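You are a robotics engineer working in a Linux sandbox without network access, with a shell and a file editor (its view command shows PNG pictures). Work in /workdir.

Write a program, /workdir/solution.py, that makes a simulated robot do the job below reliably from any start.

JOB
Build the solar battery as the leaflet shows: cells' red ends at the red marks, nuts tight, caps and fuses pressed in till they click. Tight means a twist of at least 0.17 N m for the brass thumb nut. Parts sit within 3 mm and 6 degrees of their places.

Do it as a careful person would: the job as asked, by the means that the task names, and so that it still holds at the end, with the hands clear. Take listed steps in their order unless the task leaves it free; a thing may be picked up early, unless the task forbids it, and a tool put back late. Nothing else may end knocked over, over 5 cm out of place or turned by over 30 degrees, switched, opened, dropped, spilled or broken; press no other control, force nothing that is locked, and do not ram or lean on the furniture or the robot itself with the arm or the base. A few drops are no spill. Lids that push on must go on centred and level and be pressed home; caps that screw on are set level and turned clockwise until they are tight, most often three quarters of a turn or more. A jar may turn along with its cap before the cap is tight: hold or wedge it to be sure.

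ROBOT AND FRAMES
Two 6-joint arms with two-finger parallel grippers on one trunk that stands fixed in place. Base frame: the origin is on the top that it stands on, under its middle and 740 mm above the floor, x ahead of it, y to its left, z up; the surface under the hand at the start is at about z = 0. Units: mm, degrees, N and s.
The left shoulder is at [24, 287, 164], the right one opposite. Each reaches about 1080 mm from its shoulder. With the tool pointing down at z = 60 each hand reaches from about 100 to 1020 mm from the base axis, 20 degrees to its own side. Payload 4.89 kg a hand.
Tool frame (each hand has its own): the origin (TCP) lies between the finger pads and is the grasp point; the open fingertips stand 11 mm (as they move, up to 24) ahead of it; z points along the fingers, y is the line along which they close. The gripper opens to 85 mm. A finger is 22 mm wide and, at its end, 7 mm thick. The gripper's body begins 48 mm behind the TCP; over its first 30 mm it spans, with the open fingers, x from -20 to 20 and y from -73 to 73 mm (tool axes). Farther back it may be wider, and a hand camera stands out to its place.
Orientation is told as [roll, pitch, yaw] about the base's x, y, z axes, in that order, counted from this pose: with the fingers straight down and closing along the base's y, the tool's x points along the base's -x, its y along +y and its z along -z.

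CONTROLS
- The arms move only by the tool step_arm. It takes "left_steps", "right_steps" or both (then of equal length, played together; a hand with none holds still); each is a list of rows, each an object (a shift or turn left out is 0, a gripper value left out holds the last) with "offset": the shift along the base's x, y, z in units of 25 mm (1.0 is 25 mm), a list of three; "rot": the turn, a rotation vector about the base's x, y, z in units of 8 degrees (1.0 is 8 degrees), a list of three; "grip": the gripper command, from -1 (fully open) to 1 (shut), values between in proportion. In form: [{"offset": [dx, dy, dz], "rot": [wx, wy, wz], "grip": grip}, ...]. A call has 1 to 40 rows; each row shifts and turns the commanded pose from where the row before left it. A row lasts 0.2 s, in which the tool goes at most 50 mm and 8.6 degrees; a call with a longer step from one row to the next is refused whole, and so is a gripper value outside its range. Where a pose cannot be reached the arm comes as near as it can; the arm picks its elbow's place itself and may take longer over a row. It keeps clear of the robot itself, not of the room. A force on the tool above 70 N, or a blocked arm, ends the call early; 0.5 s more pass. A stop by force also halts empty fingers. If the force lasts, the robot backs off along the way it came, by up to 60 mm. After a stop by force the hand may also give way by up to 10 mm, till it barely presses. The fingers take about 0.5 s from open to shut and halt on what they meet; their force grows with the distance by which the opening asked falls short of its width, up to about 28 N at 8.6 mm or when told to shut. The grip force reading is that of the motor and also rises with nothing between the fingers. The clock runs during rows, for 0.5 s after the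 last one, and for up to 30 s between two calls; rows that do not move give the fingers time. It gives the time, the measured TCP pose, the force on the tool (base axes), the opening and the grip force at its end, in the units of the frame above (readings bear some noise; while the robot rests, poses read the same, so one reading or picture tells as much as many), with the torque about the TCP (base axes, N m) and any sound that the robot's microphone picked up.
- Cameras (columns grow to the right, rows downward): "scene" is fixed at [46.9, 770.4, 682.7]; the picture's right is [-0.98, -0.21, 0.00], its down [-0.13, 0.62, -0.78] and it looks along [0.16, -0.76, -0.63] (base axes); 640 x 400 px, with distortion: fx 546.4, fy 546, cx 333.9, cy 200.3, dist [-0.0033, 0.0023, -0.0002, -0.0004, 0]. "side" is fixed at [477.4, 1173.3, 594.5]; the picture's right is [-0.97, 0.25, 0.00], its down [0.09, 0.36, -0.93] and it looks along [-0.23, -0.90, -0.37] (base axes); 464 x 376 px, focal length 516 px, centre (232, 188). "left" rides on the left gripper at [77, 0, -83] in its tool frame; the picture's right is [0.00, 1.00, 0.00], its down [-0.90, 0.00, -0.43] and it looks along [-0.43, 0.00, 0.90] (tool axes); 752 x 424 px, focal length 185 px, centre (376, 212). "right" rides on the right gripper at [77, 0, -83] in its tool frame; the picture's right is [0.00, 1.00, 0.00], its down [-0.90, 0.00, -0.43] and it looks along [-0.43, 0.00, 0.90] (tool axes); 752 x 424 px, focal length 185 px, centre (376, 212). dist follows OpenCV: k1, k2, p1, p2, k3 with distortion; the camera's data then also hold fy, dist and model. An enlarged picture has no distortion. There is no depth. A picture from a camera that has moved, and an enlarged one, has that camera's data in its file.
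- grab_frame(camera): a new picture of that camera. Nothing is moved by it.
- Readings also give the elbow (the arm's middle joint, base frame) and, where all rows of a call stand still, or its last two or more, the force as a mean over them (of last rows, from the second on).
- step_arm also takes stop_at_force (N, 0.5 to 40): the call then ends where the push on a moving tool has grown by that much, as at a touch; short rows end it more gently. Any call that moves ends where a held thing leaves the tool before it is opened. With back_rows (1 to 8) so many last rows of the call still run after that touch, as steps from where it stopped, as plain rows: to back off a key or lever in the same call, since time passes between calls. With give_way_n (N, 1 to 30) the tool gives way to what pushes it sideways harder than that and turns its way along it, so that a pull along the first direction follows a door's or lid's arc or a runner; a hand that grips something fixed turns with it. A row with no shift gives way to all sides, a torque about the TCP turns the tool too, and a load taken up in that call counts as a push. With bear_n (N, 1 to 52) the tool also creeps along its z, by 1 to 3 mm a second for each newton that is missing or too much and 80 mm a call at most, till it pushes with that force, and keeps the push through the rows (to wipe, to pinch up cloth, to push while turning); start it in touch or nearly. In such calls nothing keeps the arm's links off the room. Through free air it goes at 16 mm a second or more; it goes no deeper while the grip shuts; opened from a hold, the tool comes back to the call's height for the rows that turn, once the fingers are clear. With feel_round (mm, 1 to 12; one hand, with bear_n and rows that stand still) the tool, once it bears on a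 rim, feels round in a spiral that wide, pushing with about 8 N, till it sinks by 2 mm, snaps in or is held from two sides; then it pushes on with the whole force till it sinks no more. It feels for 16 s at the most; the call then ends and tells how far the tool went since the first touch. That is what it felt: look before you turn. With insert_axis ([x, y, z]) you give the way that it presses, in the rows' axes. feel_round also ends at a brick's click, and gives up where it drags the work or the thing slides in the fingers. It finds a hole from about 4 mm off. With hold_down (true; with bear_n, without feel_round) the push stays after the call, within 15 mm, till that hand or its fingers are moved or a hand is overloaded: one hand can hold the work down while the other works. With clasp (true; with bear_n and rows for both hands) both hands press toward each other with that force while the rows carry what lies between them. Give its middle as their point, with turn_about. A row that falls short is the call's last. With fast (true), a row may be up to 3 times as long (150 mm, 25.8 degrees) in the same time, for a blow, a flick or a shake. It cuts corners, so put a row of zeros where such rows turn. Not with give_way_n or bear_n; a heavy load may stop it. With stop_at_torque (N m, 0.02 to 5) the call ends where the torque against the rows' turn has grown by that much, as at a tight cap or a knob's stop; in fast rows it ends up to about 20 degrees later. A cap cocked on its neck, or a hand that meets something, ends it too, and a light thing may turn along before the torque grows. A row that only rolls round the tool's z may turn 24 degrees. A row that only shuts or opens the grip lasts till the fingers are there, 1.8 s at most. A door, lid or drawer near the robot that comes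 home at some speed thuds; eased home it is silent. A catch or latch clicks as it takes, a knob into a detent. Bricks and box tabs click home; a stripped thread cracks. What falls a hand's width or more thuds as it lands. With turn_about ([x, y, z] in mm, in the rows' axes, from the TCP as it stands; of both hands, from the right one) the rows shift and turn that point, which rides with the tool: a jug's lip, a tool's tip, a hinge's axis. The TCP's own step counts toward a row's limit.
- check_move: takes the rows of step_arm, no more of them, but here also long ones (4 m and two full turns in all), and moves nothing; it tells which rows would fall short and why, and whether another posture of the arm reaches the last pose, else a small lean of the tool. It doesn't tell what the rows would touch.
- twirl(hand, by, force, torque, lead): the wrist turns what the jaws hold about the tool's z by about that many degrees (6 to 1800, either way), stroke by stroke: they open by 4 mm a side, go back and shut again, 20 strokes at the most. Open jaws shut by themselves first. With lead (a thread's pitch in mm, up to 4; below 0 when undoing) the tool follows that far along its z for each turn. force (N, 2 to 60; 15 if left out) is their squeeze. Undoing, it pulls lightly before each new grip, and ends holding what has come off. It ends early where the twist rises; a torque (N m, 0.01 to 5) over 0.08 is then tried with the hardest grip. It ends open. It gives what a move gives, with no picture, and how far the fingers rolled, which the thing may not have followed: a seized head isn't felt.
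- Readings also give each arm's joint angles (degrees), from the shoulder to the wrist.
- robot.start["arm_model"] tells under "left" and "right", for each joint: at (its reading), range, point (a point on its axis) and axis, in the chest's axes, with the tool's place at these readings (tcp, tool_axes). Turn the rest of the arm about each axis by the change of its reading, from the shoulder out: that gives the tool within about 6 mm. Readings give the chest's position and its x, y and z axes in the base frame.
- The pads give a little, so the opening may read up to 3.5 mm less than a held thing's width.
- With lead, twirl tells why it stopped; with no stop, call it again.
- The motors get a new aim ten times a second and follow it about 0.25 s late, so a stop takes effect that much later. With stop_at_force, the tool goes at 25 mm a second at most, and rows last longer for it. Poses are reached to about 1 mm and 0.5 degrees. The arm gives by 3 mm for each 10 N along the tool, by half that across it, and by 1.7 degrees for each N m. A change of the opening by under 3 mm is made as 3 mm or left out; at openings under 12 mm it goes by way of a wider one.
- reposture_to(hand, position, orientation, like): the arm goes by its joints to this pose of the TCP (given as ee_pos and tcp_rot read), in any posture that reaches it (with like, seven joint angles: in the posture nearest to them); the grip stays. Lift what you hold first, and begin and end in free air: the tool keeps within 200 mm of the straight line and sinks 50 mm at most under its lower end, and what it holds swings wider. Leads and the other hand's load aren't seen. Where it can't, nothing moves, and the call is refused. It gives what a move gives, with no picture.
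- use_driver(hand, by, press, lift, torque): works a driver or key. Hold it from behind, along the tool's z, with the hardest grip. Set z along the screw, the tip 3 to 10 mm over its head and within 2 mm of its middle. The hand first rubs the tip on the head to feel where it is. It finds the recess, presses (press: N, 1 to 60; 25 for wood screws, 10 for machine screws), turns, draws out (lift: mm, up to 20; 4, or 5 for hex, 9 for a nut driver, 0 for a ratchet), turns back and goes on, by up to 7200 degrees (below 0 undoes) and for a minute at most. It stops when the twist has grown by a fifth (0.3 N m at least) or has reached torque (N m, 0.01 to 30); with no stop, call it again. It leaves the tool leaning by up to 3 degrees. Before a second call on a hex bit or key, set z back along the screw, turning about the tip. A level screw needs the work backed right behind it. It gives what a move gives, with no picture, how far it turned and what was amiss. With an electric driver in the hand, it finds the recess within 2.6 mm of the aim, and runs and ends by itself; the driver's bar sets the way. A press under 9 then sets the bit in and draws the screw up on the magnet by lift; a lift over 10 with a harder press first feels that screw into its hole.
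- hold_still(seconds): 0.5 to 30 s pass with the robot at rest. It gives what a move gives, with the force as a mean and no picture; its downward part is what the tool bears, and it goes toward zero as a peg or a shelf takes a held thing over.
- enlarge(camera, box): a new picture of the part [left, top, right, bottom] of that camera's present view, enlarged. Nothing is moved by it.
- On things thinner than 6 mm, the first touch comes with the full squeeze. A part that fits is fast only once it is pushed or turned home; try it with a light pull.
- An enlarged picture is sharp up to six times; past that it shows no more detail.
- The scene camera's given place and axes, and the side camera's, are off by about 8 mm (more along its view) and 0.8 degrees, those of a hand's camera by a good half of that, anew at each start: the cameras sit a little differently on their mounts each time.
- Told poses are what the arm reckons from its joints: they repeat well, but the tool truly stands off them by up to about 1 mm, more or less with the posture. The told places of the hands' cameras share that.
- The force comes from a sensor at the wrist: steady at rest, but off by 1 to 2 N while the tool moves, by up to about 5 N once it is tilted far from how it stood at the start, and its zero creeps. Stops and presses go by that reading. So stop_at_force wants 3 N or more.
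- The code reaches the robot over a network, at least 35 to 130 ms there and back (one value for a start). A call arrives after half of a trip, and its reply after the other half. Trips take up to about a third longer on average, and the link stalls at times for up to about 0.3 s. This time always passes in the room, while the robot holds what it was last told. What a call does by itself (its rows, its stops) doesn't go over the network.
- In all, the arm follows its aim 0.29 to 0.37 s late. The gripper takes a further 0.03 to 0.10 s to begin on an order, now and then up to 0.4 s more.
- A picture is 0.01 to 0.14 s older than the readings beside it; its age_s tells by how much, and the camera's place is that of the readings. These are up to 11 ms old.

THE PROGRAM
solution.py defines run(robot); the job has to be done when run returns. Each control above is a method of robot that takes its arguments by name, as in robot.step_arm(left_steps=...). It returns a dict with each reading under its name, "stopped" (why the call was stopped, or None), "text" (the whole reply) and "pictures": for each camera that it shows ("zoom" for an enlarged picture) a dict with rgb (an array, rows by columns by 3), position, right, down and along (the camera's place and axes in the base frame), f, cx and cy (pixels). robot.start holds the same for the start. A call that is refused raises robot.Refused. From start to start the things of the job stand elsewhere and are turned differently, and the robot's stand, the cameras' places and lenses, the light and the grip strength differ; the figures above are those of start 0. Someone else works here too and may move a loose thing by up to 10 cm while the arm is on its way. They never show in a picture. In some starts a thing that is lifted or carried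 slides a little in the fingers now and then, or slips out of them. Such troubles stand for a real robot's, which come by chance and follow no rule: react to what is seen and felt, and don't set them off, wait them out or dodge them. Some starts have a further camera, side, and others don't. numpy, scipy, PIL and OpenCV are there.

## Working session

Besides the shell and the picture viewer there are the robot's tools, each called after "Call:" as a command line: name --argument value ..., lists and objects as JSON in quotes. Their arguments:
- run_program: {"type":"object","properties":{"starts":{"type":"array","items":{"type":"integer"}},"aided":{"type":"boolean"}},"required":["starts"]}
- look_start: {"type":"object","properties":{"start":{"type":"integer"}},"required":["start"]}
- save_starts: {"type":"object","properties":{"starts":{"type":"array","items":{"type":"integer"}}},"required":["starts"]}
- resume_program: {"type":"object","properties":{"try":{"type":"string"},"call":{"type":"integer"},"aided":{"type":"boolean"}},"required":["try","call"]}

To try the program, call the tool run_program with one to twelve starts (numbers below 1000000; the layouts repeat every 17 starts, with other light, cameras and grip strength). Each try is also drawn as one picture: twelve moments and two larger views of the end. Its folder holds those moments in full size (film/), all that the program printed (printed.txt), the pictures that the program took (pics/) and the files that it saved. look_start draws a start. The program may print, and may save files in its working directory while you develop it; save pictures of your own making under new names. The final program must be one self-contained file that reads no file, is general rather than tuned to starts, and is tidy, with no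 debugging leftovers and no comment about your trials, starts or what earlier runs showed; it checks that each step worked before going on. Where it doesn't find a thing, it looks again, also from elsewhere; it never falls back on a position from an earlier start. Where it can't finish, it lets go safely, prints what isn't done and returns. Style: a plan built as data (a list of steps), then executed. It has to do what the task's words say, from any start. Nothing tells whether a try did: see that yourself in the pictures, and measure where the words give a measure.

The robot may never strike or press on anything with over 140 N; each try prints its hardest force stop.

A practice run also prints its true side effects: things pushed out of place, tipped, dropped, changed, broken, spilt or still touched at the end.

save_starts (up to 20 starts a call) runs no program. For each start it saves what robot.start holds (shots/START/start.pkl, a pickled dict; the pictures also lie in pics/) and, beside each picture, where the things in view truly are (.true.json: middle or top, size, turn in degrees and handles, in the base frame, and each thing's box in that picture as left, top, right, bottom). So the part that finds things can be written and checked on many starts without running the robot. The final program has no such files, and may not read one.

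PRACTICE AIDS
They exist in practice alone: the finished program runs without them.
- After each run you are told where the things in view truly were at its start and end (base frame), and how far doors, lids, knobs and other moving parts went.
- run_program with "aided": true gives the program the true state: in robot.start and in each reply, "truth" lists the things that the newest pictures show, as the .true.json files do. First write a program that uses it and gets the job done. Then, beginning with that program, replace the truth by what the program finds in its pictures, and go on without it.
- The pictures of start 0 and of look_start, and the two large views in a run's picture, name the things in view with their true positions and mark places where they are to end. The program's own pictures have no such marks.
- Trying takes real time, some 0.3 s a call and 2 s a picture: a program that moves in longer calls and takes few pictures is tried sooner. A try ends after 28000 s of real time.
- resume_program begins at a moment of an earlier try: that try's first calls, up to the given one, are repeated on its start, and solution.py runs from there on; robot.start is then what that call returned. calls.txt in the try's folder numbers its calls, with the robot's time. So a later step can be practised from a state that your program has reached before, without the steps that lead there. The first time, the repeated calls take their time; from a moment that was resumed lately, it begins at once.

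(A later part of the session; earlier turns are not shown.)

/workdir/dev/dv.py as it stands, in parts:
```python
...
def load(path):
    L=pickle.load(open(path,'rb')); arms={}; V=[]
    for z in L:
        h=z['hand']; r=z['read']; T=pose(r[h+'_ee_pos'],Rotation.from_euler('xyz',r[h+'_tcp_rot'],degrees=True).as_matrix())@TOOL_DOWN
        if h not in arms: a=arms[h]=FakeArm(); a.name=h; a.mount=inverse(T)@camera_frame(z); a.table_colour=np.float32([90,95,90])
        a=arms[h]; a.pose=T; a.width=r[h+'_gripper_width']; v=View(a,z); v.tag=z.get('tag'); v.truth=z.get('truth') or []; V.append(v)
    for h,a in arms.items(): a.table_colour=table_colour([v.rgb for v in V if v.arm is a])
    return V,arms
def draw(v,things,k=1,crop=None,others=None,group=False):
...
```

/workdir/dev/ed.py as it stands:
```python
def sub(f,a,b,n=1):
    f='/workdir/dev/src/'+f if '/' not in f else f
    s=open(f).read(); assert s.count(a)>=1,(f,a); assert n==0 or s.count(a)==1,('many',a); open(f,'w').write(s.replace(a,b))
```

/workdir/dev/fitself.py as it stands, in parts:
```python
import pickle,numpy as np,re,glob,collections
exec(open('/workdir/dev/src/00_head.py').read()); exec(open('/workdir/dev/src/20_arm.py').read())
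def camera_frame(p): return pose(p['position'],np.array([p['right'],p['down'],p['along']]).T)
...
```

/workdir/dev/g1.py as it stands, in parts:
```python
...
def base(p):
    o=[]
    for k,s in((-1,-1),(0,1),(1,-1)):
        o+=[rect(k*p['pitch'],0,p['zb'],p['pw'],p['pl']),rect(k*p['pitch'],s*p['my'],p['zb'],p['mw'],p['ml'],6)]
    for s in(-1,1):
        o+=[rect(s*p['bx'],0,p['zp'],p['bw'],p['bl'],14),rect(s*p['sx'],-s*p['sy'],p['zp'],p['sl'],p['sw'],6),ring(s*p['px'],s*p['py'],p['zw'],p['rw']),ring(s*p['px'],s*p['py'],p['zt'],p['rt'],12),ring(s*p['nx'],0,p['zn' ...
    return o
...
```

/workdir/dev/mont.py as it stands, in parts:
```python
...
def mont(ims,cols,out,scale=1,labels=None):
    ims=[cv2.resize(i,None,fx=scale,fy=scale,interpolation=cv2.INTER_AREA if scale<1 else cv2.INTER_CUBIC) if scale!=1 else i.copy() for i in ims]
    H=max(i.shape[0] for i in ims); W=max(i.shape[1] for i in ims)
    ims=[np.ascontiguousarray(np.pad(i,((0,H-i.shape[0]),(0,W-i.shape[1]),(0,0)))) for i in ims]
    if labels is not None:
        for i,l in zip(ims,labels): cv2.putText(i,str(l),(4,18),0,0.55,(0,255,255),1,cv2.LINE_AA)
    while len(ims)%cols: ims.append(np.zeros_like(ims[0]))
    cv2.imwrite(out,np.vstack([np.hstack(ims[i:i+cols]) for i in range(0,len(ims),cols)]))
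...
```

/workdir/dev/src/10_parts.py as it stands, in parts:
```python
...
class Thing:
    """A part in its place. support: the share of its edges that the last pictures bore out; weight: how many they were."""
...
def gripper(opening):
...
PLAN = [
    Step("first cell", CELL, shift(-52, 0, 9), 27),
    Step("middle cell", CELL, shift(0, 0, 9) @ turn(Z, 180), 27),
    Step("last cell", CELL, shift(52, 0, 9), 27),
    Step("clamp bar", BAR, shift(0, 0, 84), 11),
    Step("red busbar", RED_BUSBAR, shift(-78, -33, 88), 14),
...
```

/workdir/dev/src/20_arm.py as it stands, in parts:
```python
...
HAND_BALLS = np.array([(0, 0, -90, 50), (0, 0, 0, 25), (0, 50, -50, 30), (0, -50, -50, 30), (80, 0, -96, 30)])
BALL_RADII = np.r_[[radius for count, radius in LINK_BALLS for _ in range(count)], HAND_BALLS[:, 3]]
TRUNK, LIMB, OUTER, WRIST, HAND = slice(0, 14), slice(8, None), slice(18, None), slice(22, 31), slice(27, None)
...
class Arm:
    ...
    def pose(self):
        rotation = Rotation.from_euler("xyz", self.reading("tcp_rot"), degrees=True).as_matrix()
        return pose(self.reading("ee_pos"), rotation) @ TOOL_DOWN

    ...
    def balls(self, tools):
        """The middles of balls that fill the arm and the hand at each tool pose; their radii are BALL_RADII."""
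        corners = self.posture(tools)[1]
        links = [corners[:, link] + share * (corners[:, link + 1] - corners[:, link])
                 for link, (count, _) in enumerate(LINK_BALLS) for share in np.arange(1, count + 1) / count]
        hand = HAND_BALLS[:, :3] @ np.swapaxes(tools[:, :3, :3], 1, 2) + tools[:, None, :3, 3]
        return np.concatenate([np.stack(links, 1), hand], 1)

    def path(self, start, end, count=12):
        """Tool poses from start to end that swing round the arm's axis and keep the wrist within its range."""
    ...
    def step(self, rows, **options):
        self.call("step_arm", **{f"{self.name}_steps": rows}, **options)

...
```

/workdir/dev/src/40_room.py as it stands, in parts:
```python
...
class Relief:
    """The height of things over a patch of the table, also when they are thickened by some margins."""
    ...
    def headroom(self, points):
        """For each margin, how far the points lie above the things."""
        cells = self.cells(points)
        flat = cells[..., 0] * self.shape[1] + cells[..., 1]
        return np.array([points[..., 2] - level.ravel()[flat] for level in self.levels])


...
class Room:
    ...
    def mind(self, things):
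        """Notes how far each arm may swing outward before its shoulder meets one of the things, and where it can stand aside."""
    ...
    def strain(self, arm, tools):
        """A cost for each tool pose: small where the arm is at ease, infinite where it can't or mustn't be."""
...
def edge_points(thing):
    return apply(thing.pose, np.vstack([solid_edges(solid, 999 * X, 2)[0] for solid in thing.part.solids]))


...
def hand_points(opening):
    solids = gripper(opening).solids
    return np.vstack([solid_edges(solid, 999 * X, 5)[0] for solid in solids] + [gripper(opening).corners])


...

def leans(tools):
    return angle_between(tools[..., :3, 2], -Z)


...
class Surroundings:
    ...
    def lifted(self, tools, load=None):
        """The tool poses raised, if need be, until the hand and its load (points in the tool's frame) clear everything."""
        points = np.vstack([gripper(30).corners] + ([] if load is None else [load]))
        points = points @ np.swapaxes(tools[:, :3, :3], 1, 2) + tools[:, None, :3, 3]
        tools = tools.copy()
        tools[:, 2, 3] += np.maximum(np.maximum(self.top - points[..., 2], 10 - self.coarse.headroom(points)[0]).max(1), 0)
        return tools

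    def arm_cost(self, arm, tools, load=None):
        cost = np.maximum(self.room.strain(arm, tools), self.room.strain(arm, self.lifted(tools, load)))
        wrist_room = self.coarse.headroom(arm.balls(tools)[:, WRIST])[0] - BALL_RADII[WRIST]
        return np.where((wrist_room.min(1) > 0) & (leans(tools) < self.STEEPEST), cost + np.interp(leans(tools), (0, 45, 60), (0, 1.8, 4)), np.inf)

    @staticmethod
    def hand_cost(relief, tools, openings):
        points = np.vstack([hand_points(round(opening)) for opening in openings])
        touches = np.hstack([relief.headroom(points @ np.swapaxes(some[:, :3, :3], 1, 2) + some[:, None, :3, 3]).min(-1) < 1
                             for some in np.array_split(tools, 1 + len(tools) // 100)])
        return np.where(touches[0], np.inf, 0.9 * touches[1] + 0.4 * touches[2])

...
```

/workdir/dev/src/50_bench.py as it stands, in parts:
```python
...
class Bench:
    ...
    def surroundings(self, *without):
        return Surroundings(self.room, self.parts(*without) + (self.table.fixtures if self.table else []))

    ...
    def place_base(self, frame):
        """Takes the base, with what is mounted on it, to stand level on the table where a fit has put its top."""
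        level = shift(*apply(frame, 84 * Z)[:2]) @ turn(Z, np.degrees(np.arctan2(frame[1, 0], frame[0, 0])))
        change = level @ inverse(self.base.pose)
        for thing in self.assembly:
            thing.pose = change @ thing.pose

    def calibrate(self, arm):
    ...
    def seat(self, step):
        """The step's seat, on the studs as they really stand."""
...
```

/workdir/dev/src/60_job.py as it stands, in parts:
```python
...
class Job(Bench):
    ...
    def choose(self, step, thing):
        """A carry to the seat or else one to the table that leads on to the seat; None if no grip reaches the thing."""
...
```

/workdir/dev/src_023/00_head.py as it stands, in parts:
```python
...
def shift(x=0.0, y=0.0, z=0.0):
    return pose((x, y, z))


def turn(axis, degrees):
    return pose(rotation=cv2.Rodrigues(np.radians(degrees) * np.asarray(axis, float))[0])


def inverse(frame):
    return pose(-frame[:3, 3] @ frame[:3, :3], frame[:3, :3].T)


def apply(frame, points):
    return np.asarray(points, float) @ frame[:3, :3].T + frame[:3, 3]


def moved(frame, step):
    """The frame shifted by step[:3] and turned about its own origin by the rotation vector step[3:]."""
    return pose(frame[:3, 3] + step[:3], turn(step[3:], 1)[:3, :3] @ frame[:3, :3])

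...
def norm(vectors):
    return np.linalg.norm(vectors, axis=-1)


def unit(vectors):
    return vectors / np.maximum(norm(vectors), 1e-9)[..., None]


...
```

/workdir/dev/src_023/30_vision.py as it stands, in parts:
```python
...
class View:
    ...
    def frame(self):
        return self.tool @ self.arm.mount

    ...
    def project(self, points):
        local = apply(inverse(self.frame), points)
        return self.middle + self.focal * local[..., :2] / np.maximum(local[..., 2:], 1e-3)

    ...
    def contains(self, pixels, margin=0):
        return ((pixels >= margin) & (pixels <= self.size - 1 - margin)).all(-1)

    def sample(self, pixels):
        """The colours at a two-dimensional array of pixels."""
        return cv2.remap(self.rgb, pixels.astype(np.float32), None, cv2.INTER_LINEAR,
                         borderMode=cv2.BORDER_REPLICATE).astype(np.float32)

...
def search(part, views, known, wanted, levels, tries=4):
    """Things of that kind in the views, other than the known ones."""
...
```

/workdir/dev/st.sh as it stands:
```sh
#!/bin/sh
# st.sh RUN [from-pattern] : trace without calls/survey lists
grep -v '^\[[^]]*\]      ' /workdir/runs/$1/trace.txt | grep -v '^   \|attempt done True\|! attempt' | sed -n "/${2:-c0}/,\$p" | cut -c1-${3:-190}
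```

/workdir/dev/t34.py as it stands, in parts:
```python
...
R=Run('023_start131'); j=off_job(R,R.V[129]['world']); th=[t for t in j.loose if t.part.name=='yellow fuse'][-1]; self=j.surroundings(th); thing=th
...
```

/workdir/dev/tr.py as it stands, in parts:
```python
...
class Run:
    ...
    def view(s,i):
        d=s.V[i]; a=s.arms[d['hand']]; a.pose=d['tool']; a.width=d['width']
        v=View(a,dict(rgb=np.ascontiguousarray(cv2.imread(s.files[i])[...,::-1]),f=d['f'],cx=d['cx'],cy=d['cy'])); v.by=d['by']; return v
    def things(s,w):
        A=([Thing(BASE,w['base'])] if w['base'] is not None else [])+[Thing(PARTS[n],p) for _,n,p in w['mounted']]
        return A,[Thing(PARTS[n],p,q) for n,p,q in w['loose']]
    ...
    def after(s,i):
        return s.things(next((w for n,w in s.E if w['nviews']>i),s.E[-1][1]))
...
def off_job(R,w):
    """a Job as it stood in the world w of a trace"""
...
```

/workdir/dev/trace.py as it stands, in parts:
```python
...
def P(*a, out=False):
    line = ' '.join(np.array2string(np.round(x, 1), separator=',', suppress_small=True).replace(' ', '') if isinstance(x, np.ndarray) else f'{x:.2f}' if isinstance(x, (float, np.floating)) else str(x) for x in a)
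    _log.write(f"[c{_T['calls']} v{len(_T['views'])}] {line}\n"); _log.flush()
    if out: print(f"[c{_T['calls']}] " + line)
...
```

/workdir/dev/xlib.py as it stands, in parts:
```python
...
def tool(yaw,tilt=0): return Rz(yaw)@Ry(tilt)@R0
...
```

```bash
cd /workdir/dev && python3 - <<'E'
from ed import sub
sub('50_bench.py','''        change = level @ inverse(self.base.pose)
        for thing in self.assembly:
            thing.pose = change @ thing.pose
''','''        change, self.base.pose = level @ inverse(self.base.pose), level
        for thing in self.mounted.values():
            thing.pose = change @ thing.pose
''')
E
cat ed.py; cat dv.py | head -60; ./st.sh 025_start0 c0 170 | tail -32
```

```text
def sub(f,a,b,n=1):
    f='/workdir/dev/src/'+f if '/' not in f else f
    s=open(f).read(); assert s.count(a)>=1,(f,a); assert n==0 or s.count(a)==1,('many',a); open(f,'w').write(s.replace(a,b))
"""offline helpers: load logs as Views, overlays"""
import pickle,sys,glob,time,numpy as np,cv2
sys.path.insert(0,'/workdir/dev')
from mont import mont,gam
for f in sorted(glob.glob('/workdir/dev/src/*.py')): exec(compile(open(f).read(),f,'exec'))
class FakeArm: pass
def load(path):
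    L=pickle.load(open(path,'rb')); arms={}; V=[]
    for z in L:
        h=z['hand']; r=z['read']; T=pose(r[h+'_ee_pos'],Rotation.from_euler('xyz',r[h+'_tcp_rot'],degrees=True).as_matrix())@TOOL_DOWN
        if h not in arms: a=arms[h]=FakeArm(); a.name=h; a.mount=inverse(T)@camera_frame(z); a.table_colour=np.float32([90,95,90])
        a=arms[h]; a.pose=T; a.width=r[h+'_gripper_width']; v=View(a,z); v.tag=z.get('tag'); v.truth=z.get('truth') or []; V.append(v)
    for h,a in arms.items(): a.table_colour=table_colour([v.rgb for v in V if v.arm is a])
    return V,arms
def draw(v,things,k=1,crop=None,others=None,group=False):
    im=gam(v.rgb); pts=[]
    for t in ([things] if group else [[t] for t in things]):
        o=Outline(v,t,[x for x in (others or things) if x not in t])
        if len(o.points): pts+=[(u,w) for u,w in zip(v.project(apply(t[0].pose,o.points)),o.weights)]
    off=np.zeros(2)
    if crop is not None:
        c,r=crop; c=np.clip(v.project(c).astype(int),r,v.size-r); off=c-r; im=im[c[1]-r:c[1]+r,c[0]-r:c[0]+r]
    im=np.ascontiguousarray(cv2.resize(im,None,fx=k,fy=k,interpolation=cv2.INTER_CUBIC))
    for u,w in pts:
        u=(u-off+.5)*k-.5
        if abs(u).max()<3000: cv2.circle(im,(int(u[0]*16),int(u[1]*16)),14,(0,255,0) if w==1 else (255,255,0),-1,cv2.LINE_AA,4)
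    return im
NAMES={'battery base':BASE,'blue battery cell':CELL,'red busbar':RED_BUSBAR,'orange busbar':ORANGE_BUSBAR,'black busbar':BLACK_BUSBAR,'white clamp bar':BAR,'clear terminal guard':GUARD,'brass thumb nut':NUT,'red post cap':RED_CAP,'black post cap':BLACK_CAP,'green fuse':GREEN_FUSE,'yellow fuse':YELLOW_FUSE}
def truth_things(items):
    d={(t['name'],tuple(np.round(np.array(t['centre'])/8))):t for t in items if t['name'] in NAMES}
    return [Thing(NAMES[t['name']],shift(*t['centre'])@turn(Z,t['yaw'])@shift(*-NAMES[t['name']].centre)) for t in d.values()]
D=lambda t:f"{t.part.name}({t.centre[0]:.1f},{t.centre[1]:.1f},{t.centre[2]:.1f} t{t.tilt:.0f} y{np.degrees(np.arctan2(t.pose[1,0],t.pose[0,0])):.0f} q{t.support:.2f} w{t.weight:.0f})"
def drawq(v,group,others,k=1,reach=1):
    """edge points coloured by how well they are borne out (green good, red bad), with the found edge"""
    im=np.ascontiguousarray(cv2.resize(gam(v.rgb),None,fx=k,fy=k,interpolation=cv2.INTER_CUBIC)); o=Outline(v,group,others)
    if len(o.points):
        o.measure(group[0].pose,reach); m,p,_=o.misses(group[0].pose); near=np.exp(-0.5*(m/np.hypot(0.6,0.8/v.scale(p)))**2)
        for u,f,w,a,b,c in zip(v.project(p),o.found,o.weights,near,o.strength,o.agreement):
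            col=(0,255,0) if a*b*(.3+.7*c)>.6 else (255,0,0) if b<.6 else (0,0,255) if a<.7 else (0,255,255)
            u,f=(u+.5)*k-.5,(f+.5)*k-.5; cv2.line(im,tuple(np.int32(u*16)),tuple(np.int32(f*16)),col,1,cv2.LINE_AA,4); cv2.circle(im,tuple(np.int32(u*16)),30 if w==1 else 14,col,-1,cv2.LINE_AA,4)
    return im
[c262 v70]   choose None
[c262 v70]   ! drag the cell can't be reached
[c262 v70] == middle cell
[c268 v72]   inspect cell(510.6,109.3,27.1 t90 y-121 q0.62) -> cell(510.6,109.4,27.0 t90 y-107 q0.83) cpu4.9
[c268 v72]   choose None
[c268 v72]   ! drag the cell can't be reached
[c268 v72] == middle cell
[c275 v74]   inspect cell(510.6,109.4,27.0 t90 y-107 q0.63) -> cell(510.4,109.3,27.6 t90 y-100 q0.82) cpu4.2
[c275 v74]   choose None
[c275 v74]   ! drag the cell can't be reached
[c275 v74] == middle cell
[c281 v76]   inspect cell(510.4,109.3,27.6 t90 y-100 q0.62) -> cell(510.6,109.3,26.9 t90 y-118 q0.81) cpu5.6
[c281 v76]   choose None
[c281 v76]   ! drag the cell can't be reached
[c281 v76] == middle cell
[c288 v78]   inspect cell(510.6,109.3,26.9 t90 y-118 q0.61) -> cell(510.7,109.3,27.1 t90 y-89 q0.83) cpu3.5
[c288 v78]   choose None
[c288 v78]   ! drag the cell can't be reached
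[c288 v78] == middle cell
[c294 v80]   inspect cell(510.7,109.3,27.1 t90 y-89 q0.63) -> cell(510.5,109.4,26.9 t90 y-120 q0.83) cpu2.8
[c294 v80]   choose None
[c294 v80]   ! drag the cell can't be reached
[c294 v80] == middle cell
[c300 v82]   inspect cell(510.5,109.4,26.9 t90 y-120 q0.63) -> cell(510.4,109.3,26.9 t90 y-89 q0.84) cpu3.3
[c300 v82]   choose None
[c300 v82]   ! drag the cell can't be reached
[c300 v82] == middle cell
[c306 v84]   inspect cell(510.4,109.3,26.9 t90 y-89 q0.64) -> cell(510.6,109.4,27.1 t90 y-73 q0.82) cpu2.7
[c306 v84]   choose None
[c306 v84]   ! drag the cell can't be reached
[c306 v84] FAILED middle cell
[c308 v84] real 1000 cpu 166 MB 157 robot 590.50
```

```bash
cd /workdir/dev && cat > t38.py <<'E'
"""montage of raw views of several runs: args RUN:i ..."""
from tr import *
ims=[];lab=[]
for a in sys.argv[3:]:
    n,i=a.split(':'); R=Run(n if '_' in n else '025_start'+n); i=int(i); v=R.view(i); A,L=R.after(i); ims.append(draw(v,A+L)); lab.append(a+' '+v.by)
mont(ims,int(sys.argv[1]),'/workdir/view/m.png',float(sys.argv[2]),lab)
E
for s in 4 7 10 11 9; do echo "== $s"; ./st.sh 025_start$s c0 150 | grep -n "seek\|FAILED\|! attempt\|met some\|not where\|to be seen" | tail -22 | awk '{$1="";print}' | uniq -f2 | tail -9; done
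```

```text
== 4
 v27] seek cell(438.9,-59.3,168.7 t0 y103 q0.86)
 v31] ! inspect the cell is not where it was
 v31] seek done 0
 v46] seek cell(425.7,-90.4,168.0 t0 y87 q0.87)
 v50] seek done 19
 v98] FAILED first cell
== 7
 v32] seek cell(394.1,255.7,168.8 t0 y89 q0.82)
 v38] ! inspect the cell is not where it was
 v38] seek done 0
 v56] ! inspect the cell is not where it was
 v59] seek cell(449.3,379.4,168.9 t0 y158 q0.84)
 v65] seek done 18
 v69] ! inspect the cell is not where it was
 v99] FAILED middle cell
== 10
 v33] seek cell(404.2,15.2,168.0 t0 y131 q0.89)
 v37] ! inspect the cell is not where it was
 v37] seek done 0
 v52] seek cell(376.7,-29.4,168.6 t0 y102 q0.89)
 v58] ! inspect the cell is not where it was
 v58] seek done 0
 v109] ! inspect the cell is not where it was
 v265] FAILED last cell
== 11
 v63] seek cell(412.3,35.5,168.9 t0 y-90 q0.88)
 v65] seek done 19
 v80] seek cell(390.1,-114.4,168.7 t0 y-90 q0.86)
 v86] ! inspect the cell is not where it was
 v86] seek done 0
 v320] FAILED last cell
== 9
 v87] seek cell(119.2,100.5,49.8 t90 y-149 q0.85)
 v89] seek done 18
 v92] seek cell(119.7,100.1,49.9 t90 y-149 q0.84)
 v94] seek done 18
 v97] seek cell(119.3,99.8,51.3 t90 y-149 q0.85)
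 v99] seek done 18
 v102] seek cell(119.0,99.8,50.1 t90 y-150 q0.86)
 v104] seek done 18
 v107] FAILED middle cell
```

```bash
cd /workdir/dev && python3 t38.py 3 0.6 0:83 4:97 7:64 10:57 11:85 9:103 && ./st.sh 025_start9 "v87. *seek" 170 | head -14
```

```text
[c460 v87]   seek cell(119.2,100.5,49.8 t90 y-149 q0.85)
[c469 v89]   inspect cell(119.2,100.5,50.1 t90 y-149 q0.85) -> cell(118.7,100.7,49.7 t90 y-149 q0.88) cpu1.1
[c469 v89]   seek done 18
[c475 v91]   inspect cell(118.7,100.7,49.7 t90 y-149 q0.88) -> cell(118.8,100.6,49.7 t90 y-149 q0.87) cpu0.5
[c475 v91]   choose right cost 8.44 staged lean 30.06 60.00 open 50.00 to [120.,80.,0.] cpu2.7
[c483 v92]   picked cell(118.9,100.2,50.0 t90 y-149 q0.84) w 34.00
[c484 v92] == middle cell
[c487 v92]   seek cell(119.7,100.1,49.9 t90 y-149 q0.84)
[c496 v94]   inspect cell(119.7,100.1,50.1 t90 y-149 q0.84) -> cell(119.1,100.4,49.8 t90 y-149 q0.87) cpu1.5
[c496 v94]   seek done 18
[c502 v96]   inspect cell(119.1,100.4,49.8 t90 y-149 q0.87) -> cell(119.3,100.3,49.9 t90 y-149 q0.81) cpu0.5
[c502 v96]   choose right cost 8.43 staged lean 30.08 60.00 open 50.00 to [120.,80.,0.] cpu3.3
[c510 v97]   picked cell(119.7,100.3,49.9 t90 y-149 q0.85) w 34.00
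[c511 v97] == middle cell
```

View /workdir/view/m.png

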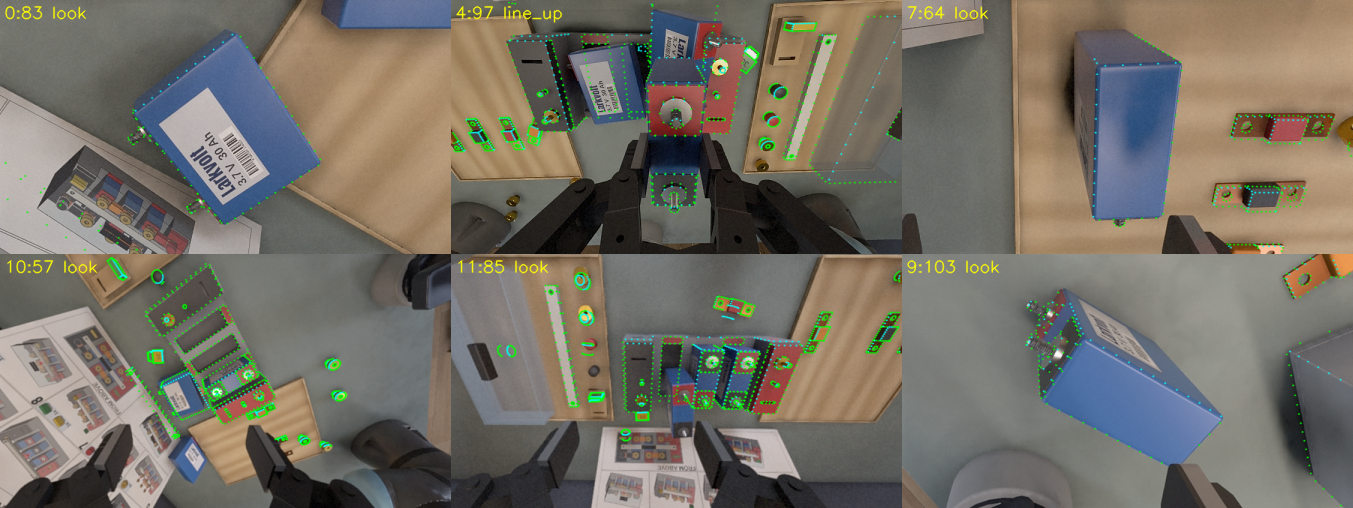

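```bash
cd /workdir/dev && for s in 3 13 2 6 8 16; do echo "== $s"; sed -n '1,/== clamp bar/p' ../runs/025_start$s/trace.txt | grep "INJECT\|  seek cell\|staged\|left the tool\|  check\|inspect cell.*->.* t[1-9][0-9]" | cut -c1-140 | sed 's/^\[c[0-9]* //' | awk '{ $1=""; print }' | sed 's/inspect cell([^)]*) -> /-> /; s/cpu.*//; s/choose //; s/check \[[^]]*\].*/check/; s/INJECT.*/INJ/; s/.*left the tool.*/SLIP/' | tr '\n' ';' | cut -c1-1300; echo; done; grep -n -i "drop" ../runs/025_start3/printed.txt | head -3; ls ../runs/025_start3
```

```text
== 3
 INJ; seek cell(405.5,-37.7,168.9 t0 y158 q0.87); INJ; seek cell(421.5,-2.2,179.9 t0 y173 q0.87); -> cell(321.6,-18.8,52.9 t90 y52 q0.82) ; left cost 10.32 staged lean 29.99 60.00 open 85 to [357.4,480.9,50.] ; l step_ 24 [421.9,6.9,222.9] [-0.2,0.,-84.8] F [-0.2,0.6,-0.7] w 0.00 stopped in row 18 (left hand): the held thing left th; seek cell(421.7,7.2,174.9 t0 y-175 q0.87); -> cell(298.1,-52.8,52.8 t90 y60 q0.87) ; left cost 16.05 staged lean 30.00 60.00 open 85 to [197.4,440.9,50.] ; -> cell(219.6,479.3,49.9 t90 y151 q0.80) ; -> cell(380.7,519.2,50.3 t90 y151 q0.81) ; check; -> cell(462.7,93.5,57.3 t79 y166 q0.85) ; left cost 8.49 staged lean 19.58 60.00 open 50.00 to [440.,520.,0.] ; INJ; seek cell(504.4,360.8,218.5 t46 y-91 q0.74); check; INJ; seek cell(347.7,75.4,172.8 t5 y155 q0.86); -> cell(463.3,138.3,24.9 t87 y98 q0.83) ; -> cell(463.1,138.8,25.2 t90 y76 q0.75) ; left cost 9.59 staged lean 29.98 60.00 open 85 to [417.4,559.1,50.] ; INJ; seek cell(493.6,259.6,162.0 t93 y-3 q0.86); -> cell(513.0,214.3,25.9 t89 y166 q0.80) ; -> cell(513.1,214.3,26.5 t90 y178 q0.84) ; left cost 9.65 staged lean 34.30 60.00 open 85 to [357.4,559.1,50.] ; -> cell(379.6,519.5,49.9 t90 y29 q0.82) ; check;

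== 13
 INJ; seek cell(273.2,-64.6,168.5 t0 y-12 q0.88); check; INJ; seek cell(400.5,32.8,186.4 t0 y-160 q0.88); -> cell(490.9,55.9,22.7 t87 y-94 q0.90) ; -> cell(491.3,55.9,22.6 t87 y-91 q0.88) ; left cost 10.94 staged lean 33.67 60.00 open 85 to [437.4,480.9,50.] ; INJ; seek cell(508.6,157.6,166.4 t102 y54 q0.89); -> cell(494.2,98.0,25.6 t85 y-91 q0.73) ; -> cell(325.8,26.7,61.9 t27 y-4 q0.76) ; check; -> cell(494.0,98.0,25.4 t86 y-89 q0.91) ; left cost 10.73 staged lean 36.11 60.00 open 85 to [377.4,480.9,50.] ; INJ; seek cell(478.0,313.0,158.7 t118 y68 q0.87); -> cell(490.0,252.6,26.4 t90 y-175 q0.69) ; -> cell(490.0,252.2,26.0 t90 y-179 q0.80) ; left cost 9.87 staged lean 29.90 60.00 open 85 to [397.4,480.9,50.] ; -> cell(421.8,522.3,50.2 t90 y152 q0.82) ; left cost 8.47 staged lean 29.93 60.00 open 50.00 to [400.,520.,0.] ; INJ; seek cell(461.0,59.8,169.5 t0 y33 q0.87); check;

== 2
 check; INJ; seek cell(436.6,104.9,168.5 t0 y-112 q0.85); INJ; seek cell(380.3,-16.6,169.1 t0 y-158 q0.85); check; INJ; seek cell(390.0,-74.2,168.5 t0 y0 q0.84); -> cell(377.0,206.6,24.0 t88 y160 q0.69) ; left cost 10.07 staged lean 29.93 60.00 open 85 to [240.9,477.4,50.] ; -> cell(283.6,500.1,50.3 t90 y118 q0.77) ; check;

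== 6
 INJ; seek cell(410.6,50.1,169.0 t0 y-132 q0.87); -> cell(506.9,86.5,24.2 t94 y91 q0.82) ; INJ; seek cell(423.5,77.7,168.9 t1 y-113 q0.88); -> cell(368.8,134.4,55.8 t90 y86 q0.80) ; check; -> cell(505.3,85.8,24.0 t94 y89 q0.83) ; left cost 10.25 staged lean 23.57 60.00 open 85 to [97.4,20.9,50.] ; INJ; seek cell(288.3,34.7,184.1 t127 y144 q0.90); -> cell(146.2,-8.2,17.1 t90 y-66 q0.81) ; -> cell(146.2,-8.5,16.7 t90 y133 q0.73) ; right cost 6.69 staged lean 14.73 14.73 open 85 to [75.1,55.5,17.2] ; -> cell(119.6,59.8,17.2 t90 y-154 q0.86) ; right cost 12.21 staged lean 30.01 60.00 open 85 to [300.9,477.4,50.] ; -> cell(369.0,134.8,55.9 t90 y-94 q0.81) ; left cost 8.73 staged lean 30.07 60.00 open 50.00 to [440.,500.,0.] ; check; -> cell(119.4,59.3,16.7 t90 y-170 q0.85) ; right cost 9.87 staged lean 30.03 60.00 open 85 to [74.8,120.,50.] ; INJ; seek cell(119.5,119.9,173.7 t90 y90 q0.76); -> cell(376.9,154.9,25.0 t90 y-78 q0.82) ; left cost 9.22 staged lean 27.61 60.00 open 85 to [142.6,99.1,50.] ; -> cell(119.8,57.7,49.7 t90 y-29 q0.81) ; -> cell(119.5,57.9,49.7 t90 y-29 q0.84) ; right cost 7.98 staged lean 30.01 60.00 open 50.00 to [120.,80.,0.] ; INJ; seek cell(120.3,80.4,168.7 t0 y-60 q0.75); -> cell(148.6,294.5,16.6 t90 y66 q0.83) ; right cost 8.84 staged lean 45.07 45.00 open 

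== 8
 check; INJ; seek cell(342.4,-84.7,168.2 t0 y-8 q0.85); INJ; seek cell(343.1,-83.7,168.4 t0 y-9 q0.86); check; check; check;

== 16
 check; INJ; seek cell(327.8,-49.9,169.2 t0 y-88 q0.81); check; INJ; seek cell(325.3,1.9,169.2 t0 y92 q0.85); -> cell(351.1,-5.5,79.8 t21 y101 q0.81) ; -> cell(351.7,-4.7,80.0 t21 y101 q0.81) ; INJ; seek cell(338.3,1.5,174.3 t11 y96 q0.83); check;

calls.txt
film
film.png
pics
printed.txt
solution.py
trace.pkl
trace.txt
```

```bash
cd /workdir && python3 - <<'E'
import re,glob,numpy as np
for f in sorted(glob.glob('runs/0[12][0-9]_*/trace.txt')):
    L=open(f).read().split('\n'); seg=None
    for l in L:
        if '  picked ' in l: seg=[l.split('picked ')[1].split('(')[0]]; P=[last]; continue
        if 'INJECT' in l: seg=None
        m=re.match(r'\[c(\d+) v\d+\]      ([lr]) step_ (\d+) (.*?) ?\[([-\d.,]+)\] \[([-\d.,]+)\] F',l)
        if m:
            last=np.array([float(x) for x in m.group(5).split(',')])
            if seg is not None:
                if np.linalg.norm(last-P[-1])<450:
                    seg.append(f"{m.group(3)}{'g' if 'force' in m.group(4) else ''}:{np.linalg.norm(last-P[-1]):.0f}"); P.append(last)
                else: seg.append('other')
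                if 'left the tool' in l:
                    print(f.split('/')[1],' '.join(seg),'row',re.search(r'row (\d+)',l).group(1)); seg=None
        if '  check' in l or '==' in l: seg=None
E
```

```text
017_start5 cell 6:72 row 4
017_start5 red busbar 6:118 row 6
017_start5 thumb nut 7:131 24:125 row 11
020_start5 green fuse 7:122 24:226 23g:50 row 11
023_start121 cell 6:106 row 6
023_start121 cell 6:117 12:291 11:27 row 4
023_start121 orange busbar 6:118 12:120 row 6
023_start121 thumb nut 6:117 36:75 row 7
023_start121 yellow fuse 7:131 24:83 row 6
023_start123 thumb nut 7:129 24:427 4:28 10g:5 10:1 1:1 2:35 row 2
023_start127 clamp bar 7:42 row 3
023_start133 cell 6:117 14:339 10:51 row 7
023_start134 cell 6:77 row 5
023_start134 cell 6:78 row 5
023_start134 thumb nut 7:124 24:34 row 4
024_start102 green fuse 7:123 24:90 row 7
025_start13 red busbar 6:117 12:236 row 11
025_start16 orange busbar 2:39 24:186 23g:67 row 15
025_start16 orange busbar 6:115 row 6
025_start16 orange busbar 7:100 row 6
025_start3 cell 7:124 24:162 row 18
025_start3 yellow fuse 7:131 24:104 row 7
025_start8 red busbar 6:118 12:0 row 1
```

```bash
cd /workdir && python3 - <<'E'
import json,glob,collections
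names=collections.defaultdict(list)
for s in range(17):
    T={}
    for f in glob.glob(f'shots/{s}/**/*.true.json',recursive=True)+glob.glob(f'shots/{s}/*.true.json'):
        d=json.load(open(f)); d=d if isinstance(d,list) else d.get('things',d)
        for t in d: T[(t['name'],tuple(round(x/9) for x in t.get('centre',t.get('top',[0,0,0]))))]=t
    for (n,_),t in T.items(): names[n].append((s,t))
for n,l in names.items(): print(n,len(l),{k:v for k,v in l[0][1].items() if k!='box'})
E
cd dev; python3 - <<'E'
from tr import *
ims=[]
for n in ['023_start120','023_start121','023_start123','023_start124','023_start125','023_start127','023_start128','023_start129','023_start131','023_start132','023_start133','023_start134']:
    R=Run(n); V=[]
    for i,v in enumerate(R.V):
        if v['by']!='sweep': break
        V.append(R.view(i))
    g=np.moveaxis(np.mgrid[0:700:2.5,-1100:1300:2.5,6:7][...,0],0,-1).astype(float); im=np.zeros(g.shape,np.uint8); best=np.full(g.shape[:2],1e9)
    for v in V:
        p=v.project(g); d=np.where(v.contains(p),norm(g-v.eye),1e9); c=v.sample(p).astype(np.uint8); m=d<best; im[m]=c[m]; best[m]=d[m]
    y=R.E[-1][1]['base'][1,3]; k=int((y+1100)/2.5); ims.append(gam(np.ascontiguousarray(im[0:250,max(k-290,0):k+290][::-1,::-1])))
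mont(ims,3,'/workdir/view/m.png',0.85,[str(i) for i in range(12)])
E
```

```text
battery base 17 {'name': 'battery base', 'centre': [342.0, -47.0, 51.0], 'size': [268.0, 124.0, 102.0], 'yaw': -96.0, 'tilt': 0, 'foot_top_z': [0.0, 102.0]}
blue battery cell 51 {'name': 'blue battery cell', 'centre': [435.0, 349.0, 52.0], 'size': [34.0, 100.0, 91.0], 'yaw': 86.0, 'tilt': 0, 'foot_top_z': [6.0, 97.0]}
red busbar 17 {'name': 'red busbar', 'centre': [325.0, 215.0, 11.0], 'size': [70.0, 19.0, 10.0], 'yaw': 0.0, 'tilt': 0, 'foot_top_z': [6.0, 16.0]}
orange busbar 34 {'name': 'orange busbar', 'centre': [325.0, 335.0, 11.0], 'size': [70.0, 19.0, 10.0], 'yaw': 0.0, 'tilt': 0, 'foot_top_z': [6.0, 16.0]}
black busbar 17 {'name': 'black busbar', 'centre': [325.0, 275.0, 11.0], 'size': [70.0, 19.0, 10.0], 'yaw': 0.0, 'tilt': 0, 'foot_top_z': [6.0, 16.0]}
white clamp bar 17 {'name': 'white clamp bar', 'centre': [365.0, -315.0, 11.0], 'size': [226.0, 18.0, 10.0], 'yaw': 0.0, 'tilt': 0, 'foot_top_z': [6.0, 16.0]}
clear terminal guard 17 {'name': 'clear terminal guard', 'centre': [365.0, -425.0, 41.0], 'size': [268.0, 124.0, 69.0], 'yaw': 0.0, 'tilt': 0, 'foot_top_z': [6.0, 75.0]}
brass thumb nut 101 {'name': 'brass thumb nut', 'centre': [260.0, 326.0, 15.0], 'size': [24.0, 24.0, 18.0], 'yaw': -39.0, 'tilt': 0, 'foot_top_z': [6.0, 24.0]}
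red post cap 1 {'name': 'red post cap', 'centre': [344.0, -260.0, 16.0], 'size': [20.0, 20.0, 20.0], 'yaw': 90.0, 'tilt': 0, 'foot_top_z': [6.0, 26.0]}
```

View /workdir/view/m.png

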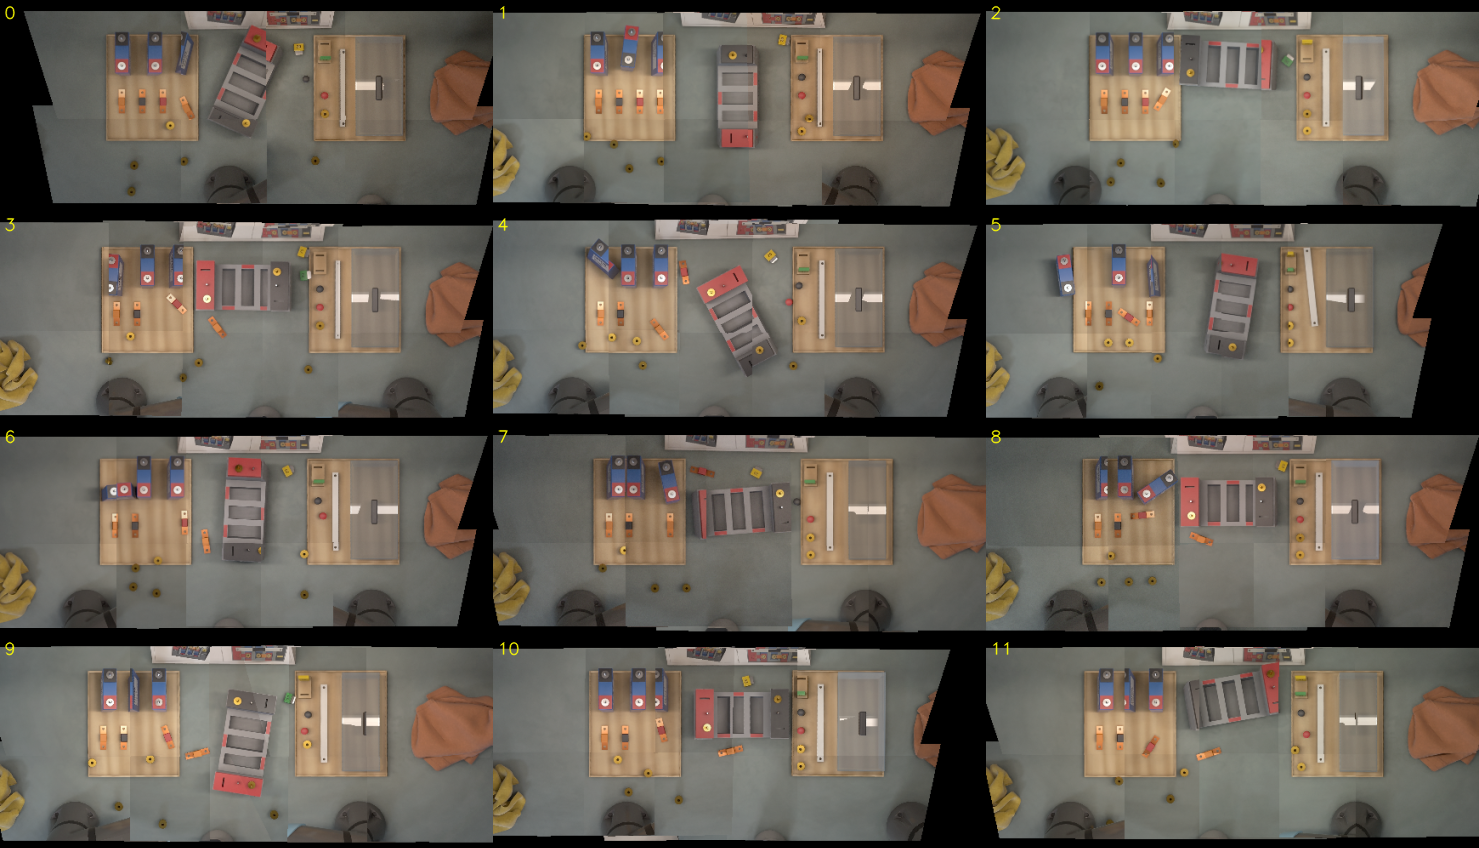

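```bash
cd /workdir && grep -h "picked.*fuse" runs/023_*/trace.txt | awk '{print $4,$5,$6}' | head -24 | tr '\n' ';'; echo; grep -h "choose.*staged" runs/023_*/trace.txt | wc -l;  grep -h "  choose" runs/023_*/trace.txt | awk '{for(i=1;i<=NF;i++) if($i=="lean") print int(($(i+1)+7)/15)*15, int(($(i+2)+7)/15)*15}' | sort | uniq -c; cat dev/t36.py
```

```text
green fuse(448.3,139.9,23.2 t0;yellow fuse(480.0,213.8,4.6 t92;yellow fuse(180.4,260.1,4.8 t88;green fuse(448.3,-260.5,23.7 t2;yellow fuse(505.1,-210.8,5.4 t87;yellow fuse(119.5,59.4,5.2 t89;yellow fuse(180.4,48.6,5.0 t88;yellow fuse(119.8,-59.5,5.7 t89;green fuse(447.4,-205.6,5.0 t90;green fuse(452.4,-199.0,5.0 t91;green fuse(239.4,-141.9,5.3 t89;yellow fuse(492.3,-259.2,23.4 t0;green fuse(436.5,-118.9,9.4 t108;green fuse(219.8,59.8,5.1 t89;yellow fuse(503.3,-114.9,8.8 t107;yellow fuse(220.6,59.9,4.7 t92;green fuse(448.3,-260.2,22.3 t0;yellow fuse(490.9,-167.5,3.8 t91;yellow fuse(118.8,140.4,5.5 t85;green fuse(447.8,-259.7,22.9 t1;yellow fuse(492.1,-259.9,22.9 t1;green fuse(448.7,-259.7,23.0 t1;yellow fuse(487.7,-175.8,5.2 t90;yellow fuse(120.2,139.9,4.9 t89;
16
    185 0 0
      2 0 15
     34 15 15
      1 15 30
      7 30 30
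      1 30 45
      2 30 60
     13 45 45
      1 60 30
"""planner regression: every choose event of runs, with noise; chain until the seat is reached"""
from tr import *
import glob,time
rng=np.random.default_rng(int(sys.argv[2]) if len(sys.argv)>2 else 0)
def chain(j,step,th,depth=5):
    out=[]
    for _ in range(depth):
        c=j.choose(step,th)
        if c is None:
            way=j.surroundings(th).to_open(th)
            if way is None: return out+['NONE']
            out.append(f'drag{norm(way[2]):.0f}/{leans(way[1]):.0f}'); th.pose=shift(*way[2])@th.pose
        elif c.staged: out.append(f'stage{c.cost:.1f}/w{c.width:.0f}'); th.pose=shift(z=-Thing(th.part,c.target).corners[:,2].min())@c.target
        else: return out+[f'seat{c.cost:.1f}']
    return out+['LOOP']
if __name__=='__main__':
  for d in sorted(glob.glob('/workdir/runs/'+sys.argv[1])):
    name=d.split('/')[-1]; R=Run(name); j=None; seen=set()
    for n,w in R.E:
        if n!='choose' or len(w['mounted']) in seen: continue
        seen.add(len(w['mounted'])); nm,p,q=w['loose'][-1]
        if j is None: j=off_job(R,w)
        A,j.loose=R.things(w); j.base=A[0]; j.mounted={next(s for s in PLAN if s.label==l):t for (l,_,_),t in zip(w['mounted'],A[1:])}
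        th=j.loose[-1]; step=PLAN[len(j.mounted)]
        if th.part is not step.part or (th.part in (CELL,) and th.tilt<5): continue
        j.room.mind(j.assembly+[Thing(step.part,j.seat(step))])
        th.pose=moved(th.pose,rng.normal(size=6)*[.7,.7,.4,1,1,2]); c0=th.centre; t0=th.tilt; t=time.time()
        r=chain(j,step,th)
        if len(r)>2 or not r[-1].startswith('seat') or 'drag' in r[0] or float(r[-1][4:])>8: print(name[9:],'L',int(name[9:])%17,step.label,c0.round(),round(t0),r,round(time.time()-t,1),flush=True)
```

```bash
cd /workdir && for f in runs/02[2345]_*/trace.txt; do awk -v f=$(echo $f | cut -d/ -f2) '/\] == /{step=$4" "$5" "$6} /INJECT/{inj=1} /! (line_up|calibrate|survey|pick).*(moved)|! inspect.*not where/{ if(!inj && n<2){print f, $1, step, "::", $4,$6,$7,$8,$9,$10; n++} }' $f; done | cut -c1-120; for f in runs/023_*/trace.txt; do grep "survey cpu" $f | sed 's/.*base(\([^)]*\)).*/\1/' | cut -d' ' -f1,3 | tr '\n' ' '; echo; done
```

```text
022_start105 [c527 red cap  :: pick red cap has been moved
022_start107 [c682 green fuse  :: pick green fuse has been moved
022_start113 [c196 red busbar  :: pick red busbar has been moved
022_start116 [c272 black busbar  :: pick black busbar has been moved
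023_start123 [c250 second orange busbar :: pick orange busbar has been moved
023_start123 [c568 nut 6  :: inspect thumb nut is not where
023_start128 [c304 nut 1  :: pick thumb nut has been moved
023_start129 [c222 first orange busbar :: pick orange busbar has been moved
023_start132 [c78 first cell  :: calibrate base has been moved 
023_start132 [c78 first cell  :: survey base has been moved 
023_start133 [c110 first cell  :: inspect cell is not where it
024_start102 [c182 yellow fuse  :: pick yellow fuse has been moved
024_start131 [c124 yellow fuse  :: pick yellow fuse has been moved
025_start11 [c58 first cell  :: calibrate base has been moved 
025_start11 [c58 first cell  :: survey base has been moved 
373.5,370.6,50.5 y156 
336.9,-74.1,50.7 y0 
428.2,-38.9,50.6 y87 427.6,-38.2,50.6 y87 428.2,-38.5,50.6 y87 427.8,-38.2,50.6 y87 
399.2,55.3,50.6 y-91 
305.3,-71.2,50.5 y-152 
343.1,-84.2,50.5 y171 342.7,-84.3,50.6 y171 
361.9,-48.4,50.7 y177 
367.2,-46.3,50.6 y-86 
390.7,-59.4,50.6 y-90 
311.3,-83.0,50.5 y-9 
390.1,90.2,51.0 y-90 
433.2,-53.9,50.8 y100 
```

```bash
cd /workdir/dev && python3 - <<'E'
from ed import sub
sub('40_room.py','''def leans(tools):''','''def spokes(tool, lengths, count):
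    """Level lines of poses that lead away from a tool pose in eight directions, and one that stays there."""
    closing = unit(tool[:3, 1] * [1, 1, 0])
    ends = [0 * X] + [length * apply(turn(Z, heading), closing) for length in lengths for heading in range(0, 360, 45)]
    return [[shift(*share * end) @ tool for share in np.linspace(0, 1, count)] for end in ends]


def leans(tools):''')
sub('00_head.py','''    return np.asarray(points, float) @ frame[:3, :3].T + frame[:3, 3]
''','''    return np.asarray(points, float) @ frame[:3, :3].T + frame[:3, 3]


def apply_each(frames, points):
    return points @ np.swapaxes(frames[:, :3, :3], 1, 2) + frames[:, None, :3, 3]
''')
sub('20_arm.py','''        hand = HAND_BALLS[:, :3] @ np.swapaxes(tools[:, :3, :3], 1, 2) + tools[:, None, :3, 3]
        return np.concatenate([np.stack(links, 1), hand], 1)''','''        return np.concatenate([np.stack(links, 1), apply_each(tools, HAND_BALLS[:, :3])], 1)''')
sub('40_room.py','''        points = np.vstack([gripper(30).corners] + ([] if load is None else [load]))
        points = points @ np.swapaxes(tools[:, :3, :3], 1, 2) + tools[:, None, :3, 3]
''','''        points = apply_each(tools, np.vstack([gripper(30).corners] + ([] if load is None else [load])))
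''')
sub('40_room.py','''relief.headroom(points @ np.swapaxes(some[:, :3, :3], 1, 2) + some[:, None, :3, 3]).min(-1) < 1''','''relief.headroom(apply_each(some, points)).min(-1) < 1''')
sub('40_room.py','''    def arm_cost(self, arm, tools, load=None):
        cost = np.maximum(self.room.strain(arm, tools), self.room.strain(arm, self.lifted(tools, load)))
        wrist_room = self.coarse.headroom(arm.balls(tools)[:, WRIST])[0] - BALL_RADII[WRIST]
        return np.where((wrist_room.min(1) > 0) & (leans(tools) < self.STEEPEST), cost + np.interp(leans(tools), (0, 45, 60), (0, 1.8, 4)), np.inf)
''','''    def low_way(self, arm, end, load, floor):
        """Poses that take the held load to the pose end, or just above it, so that it has little way to fall.

        The load keeps close above the things under it, but no lower than floor, and goes round the high ones.
        """
        relief = Relief(self.things, (-100, -1200), (900, 1400), 4, (12,))
        held = apply(inverse(arm.pose), edge_points(load)[::3])
        points = np.vstack([hand_points(round(arm.width))[::3], held])
        floor = max(floor, apply_each(np.array([arm.aim, end]), held)[..., 2].min())
        options = []
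        for out, into in itertools.product(spokes(arm.aim, (110, 200), 8), spokes(end, (140,), 9)):
            way = np.array(out + arm.path(out[-1], into[-1], 20)[:-1] + into[::-1])
            bottoms = apply_each(way, held)[..., 2].min(1)
            needed = bottoms + 10 - np.minimum(relief.headroom(apply_each(way, points))[0].min(1), self.wrist_room(arm, way))
            heights = way[:, 2, 3] - bottoms + np.maximum(needed, floor)
            heights = np.max([heights, np.r_[heights[1:], 0], np.r_[0, heights[:-1]]], 0)
            way[:, 2, 3] = np.maximum(heights, np.r_[arm.aim[2, 3], 0 * heights[2:], end[2, 3]])
            lengths = norm(np.diff(way[:, :3, 3], axis=0, prepend=[arm.aim[:3, 3]]))
            options.append((lengths @ (20 + needed) + 200 * np.minimum(self.room.strain(arm, way), 500).sum(), way))
        return min(options, key=lambda option: option[0])[1]

    def wrist_room(self, arm, tools):
        return (self.coarse.headroom(arm.balls(tools)[:, WRIST])[0] - BALL_RADII[WRIST]).min(1)

    def arm_cost(self, arm, tools, load=None):
        cost = np.maximum(self.room.strain(arm, tools), self.room.strain(arm, self.lifted(tools, load)))
        cost += np.interp(leans(tools), (0, 45, 60), (0, 1.8, 4))
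        return np.where((self.wrist_room(arm, tools) > 0) & (leans(tools) < self.STEEPEST), cost, np.inf)
''')
E
cat > t39.py <<'E'
"""draw low ways for the picks of a run"""
from tr import *
ims=[];lab=[]
for name in sys.argv[2:]:
    R=Run(name); j=None; seen=set(); base=None
    for n,w in R.E:
        if n!='choose': continue
        if j is None: j=off_job(R,w)
        A,j.loose=R.things(w); j.base=A[0]; j.mounted={next(s for s in PLAN if s.label==l):t for (l,_,_),t in zip(w['mounted'],A[1:])}
        th=j.loose[-1]; step=PLAN[len(j.mounted)]
        if len(j.mounted) not in eval(sys.argv[1]) or th.part is not step.part: continue
        j.room.mind(j.assembly+[Thing(step.part,j.seat(step))]); c=j.choose(step,th)
        if c is None: continue
        a=c.arm; a.aim=th.pose@c.grip; a.__class__=OffArm; a.pose=a.aim; a.width=c.width
        S=j.surroundings(th); t=time.time(); way=S.low_way(a,c.target@c.grip,th,26); t=time.time()-t; a.__class__=Arm
        cy=j.base.pose[1,3]; rel=Relief(S.things,(0,cy-450),(600,cy+450),2,(0,)).levels[0]
        im=np.ascontiguousarray(np.repeat(np.uint8(np.clip(30+rel*1.6,0,255))[...,None],3,2))
        P=way@inverse(c.grip); hs=apply_each(P,th.part.corners)[...,2].min(1); px=lambda p:(int((p[1]-cy+450)/2),int(p[0]/2))
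        for p,h in zip(P,hs):
            col=(int(min(255,h*2.2)),int(max(0,255-h*2)),0); hull=cv2.convexHull(np.array([px(q) for q in apply(p,th.part.corners)]))
            cv2.polylines(im,[hull],True,col,1)
        ims.append(np.ascontiguousarray(im[::-1,::-1])); L=norm(np.diff(way[:,:3,3],axis=0))
        lab.append(f'{name[9:]} {step.label[:9]} {L.sum():.0f} hi{L[hs[1:]>60].sum():.0f} inf{np.isinf(j.room.strain(a,way)).sum()} {t:.1f}s')
mont(ims,4,'/workdir/view/m.png',0.85,lab)
E
python3 t39.py '(0,1,2,3,5,9,18)' 023_start120 023_start125 023_start129
```

```text
(no output)
```

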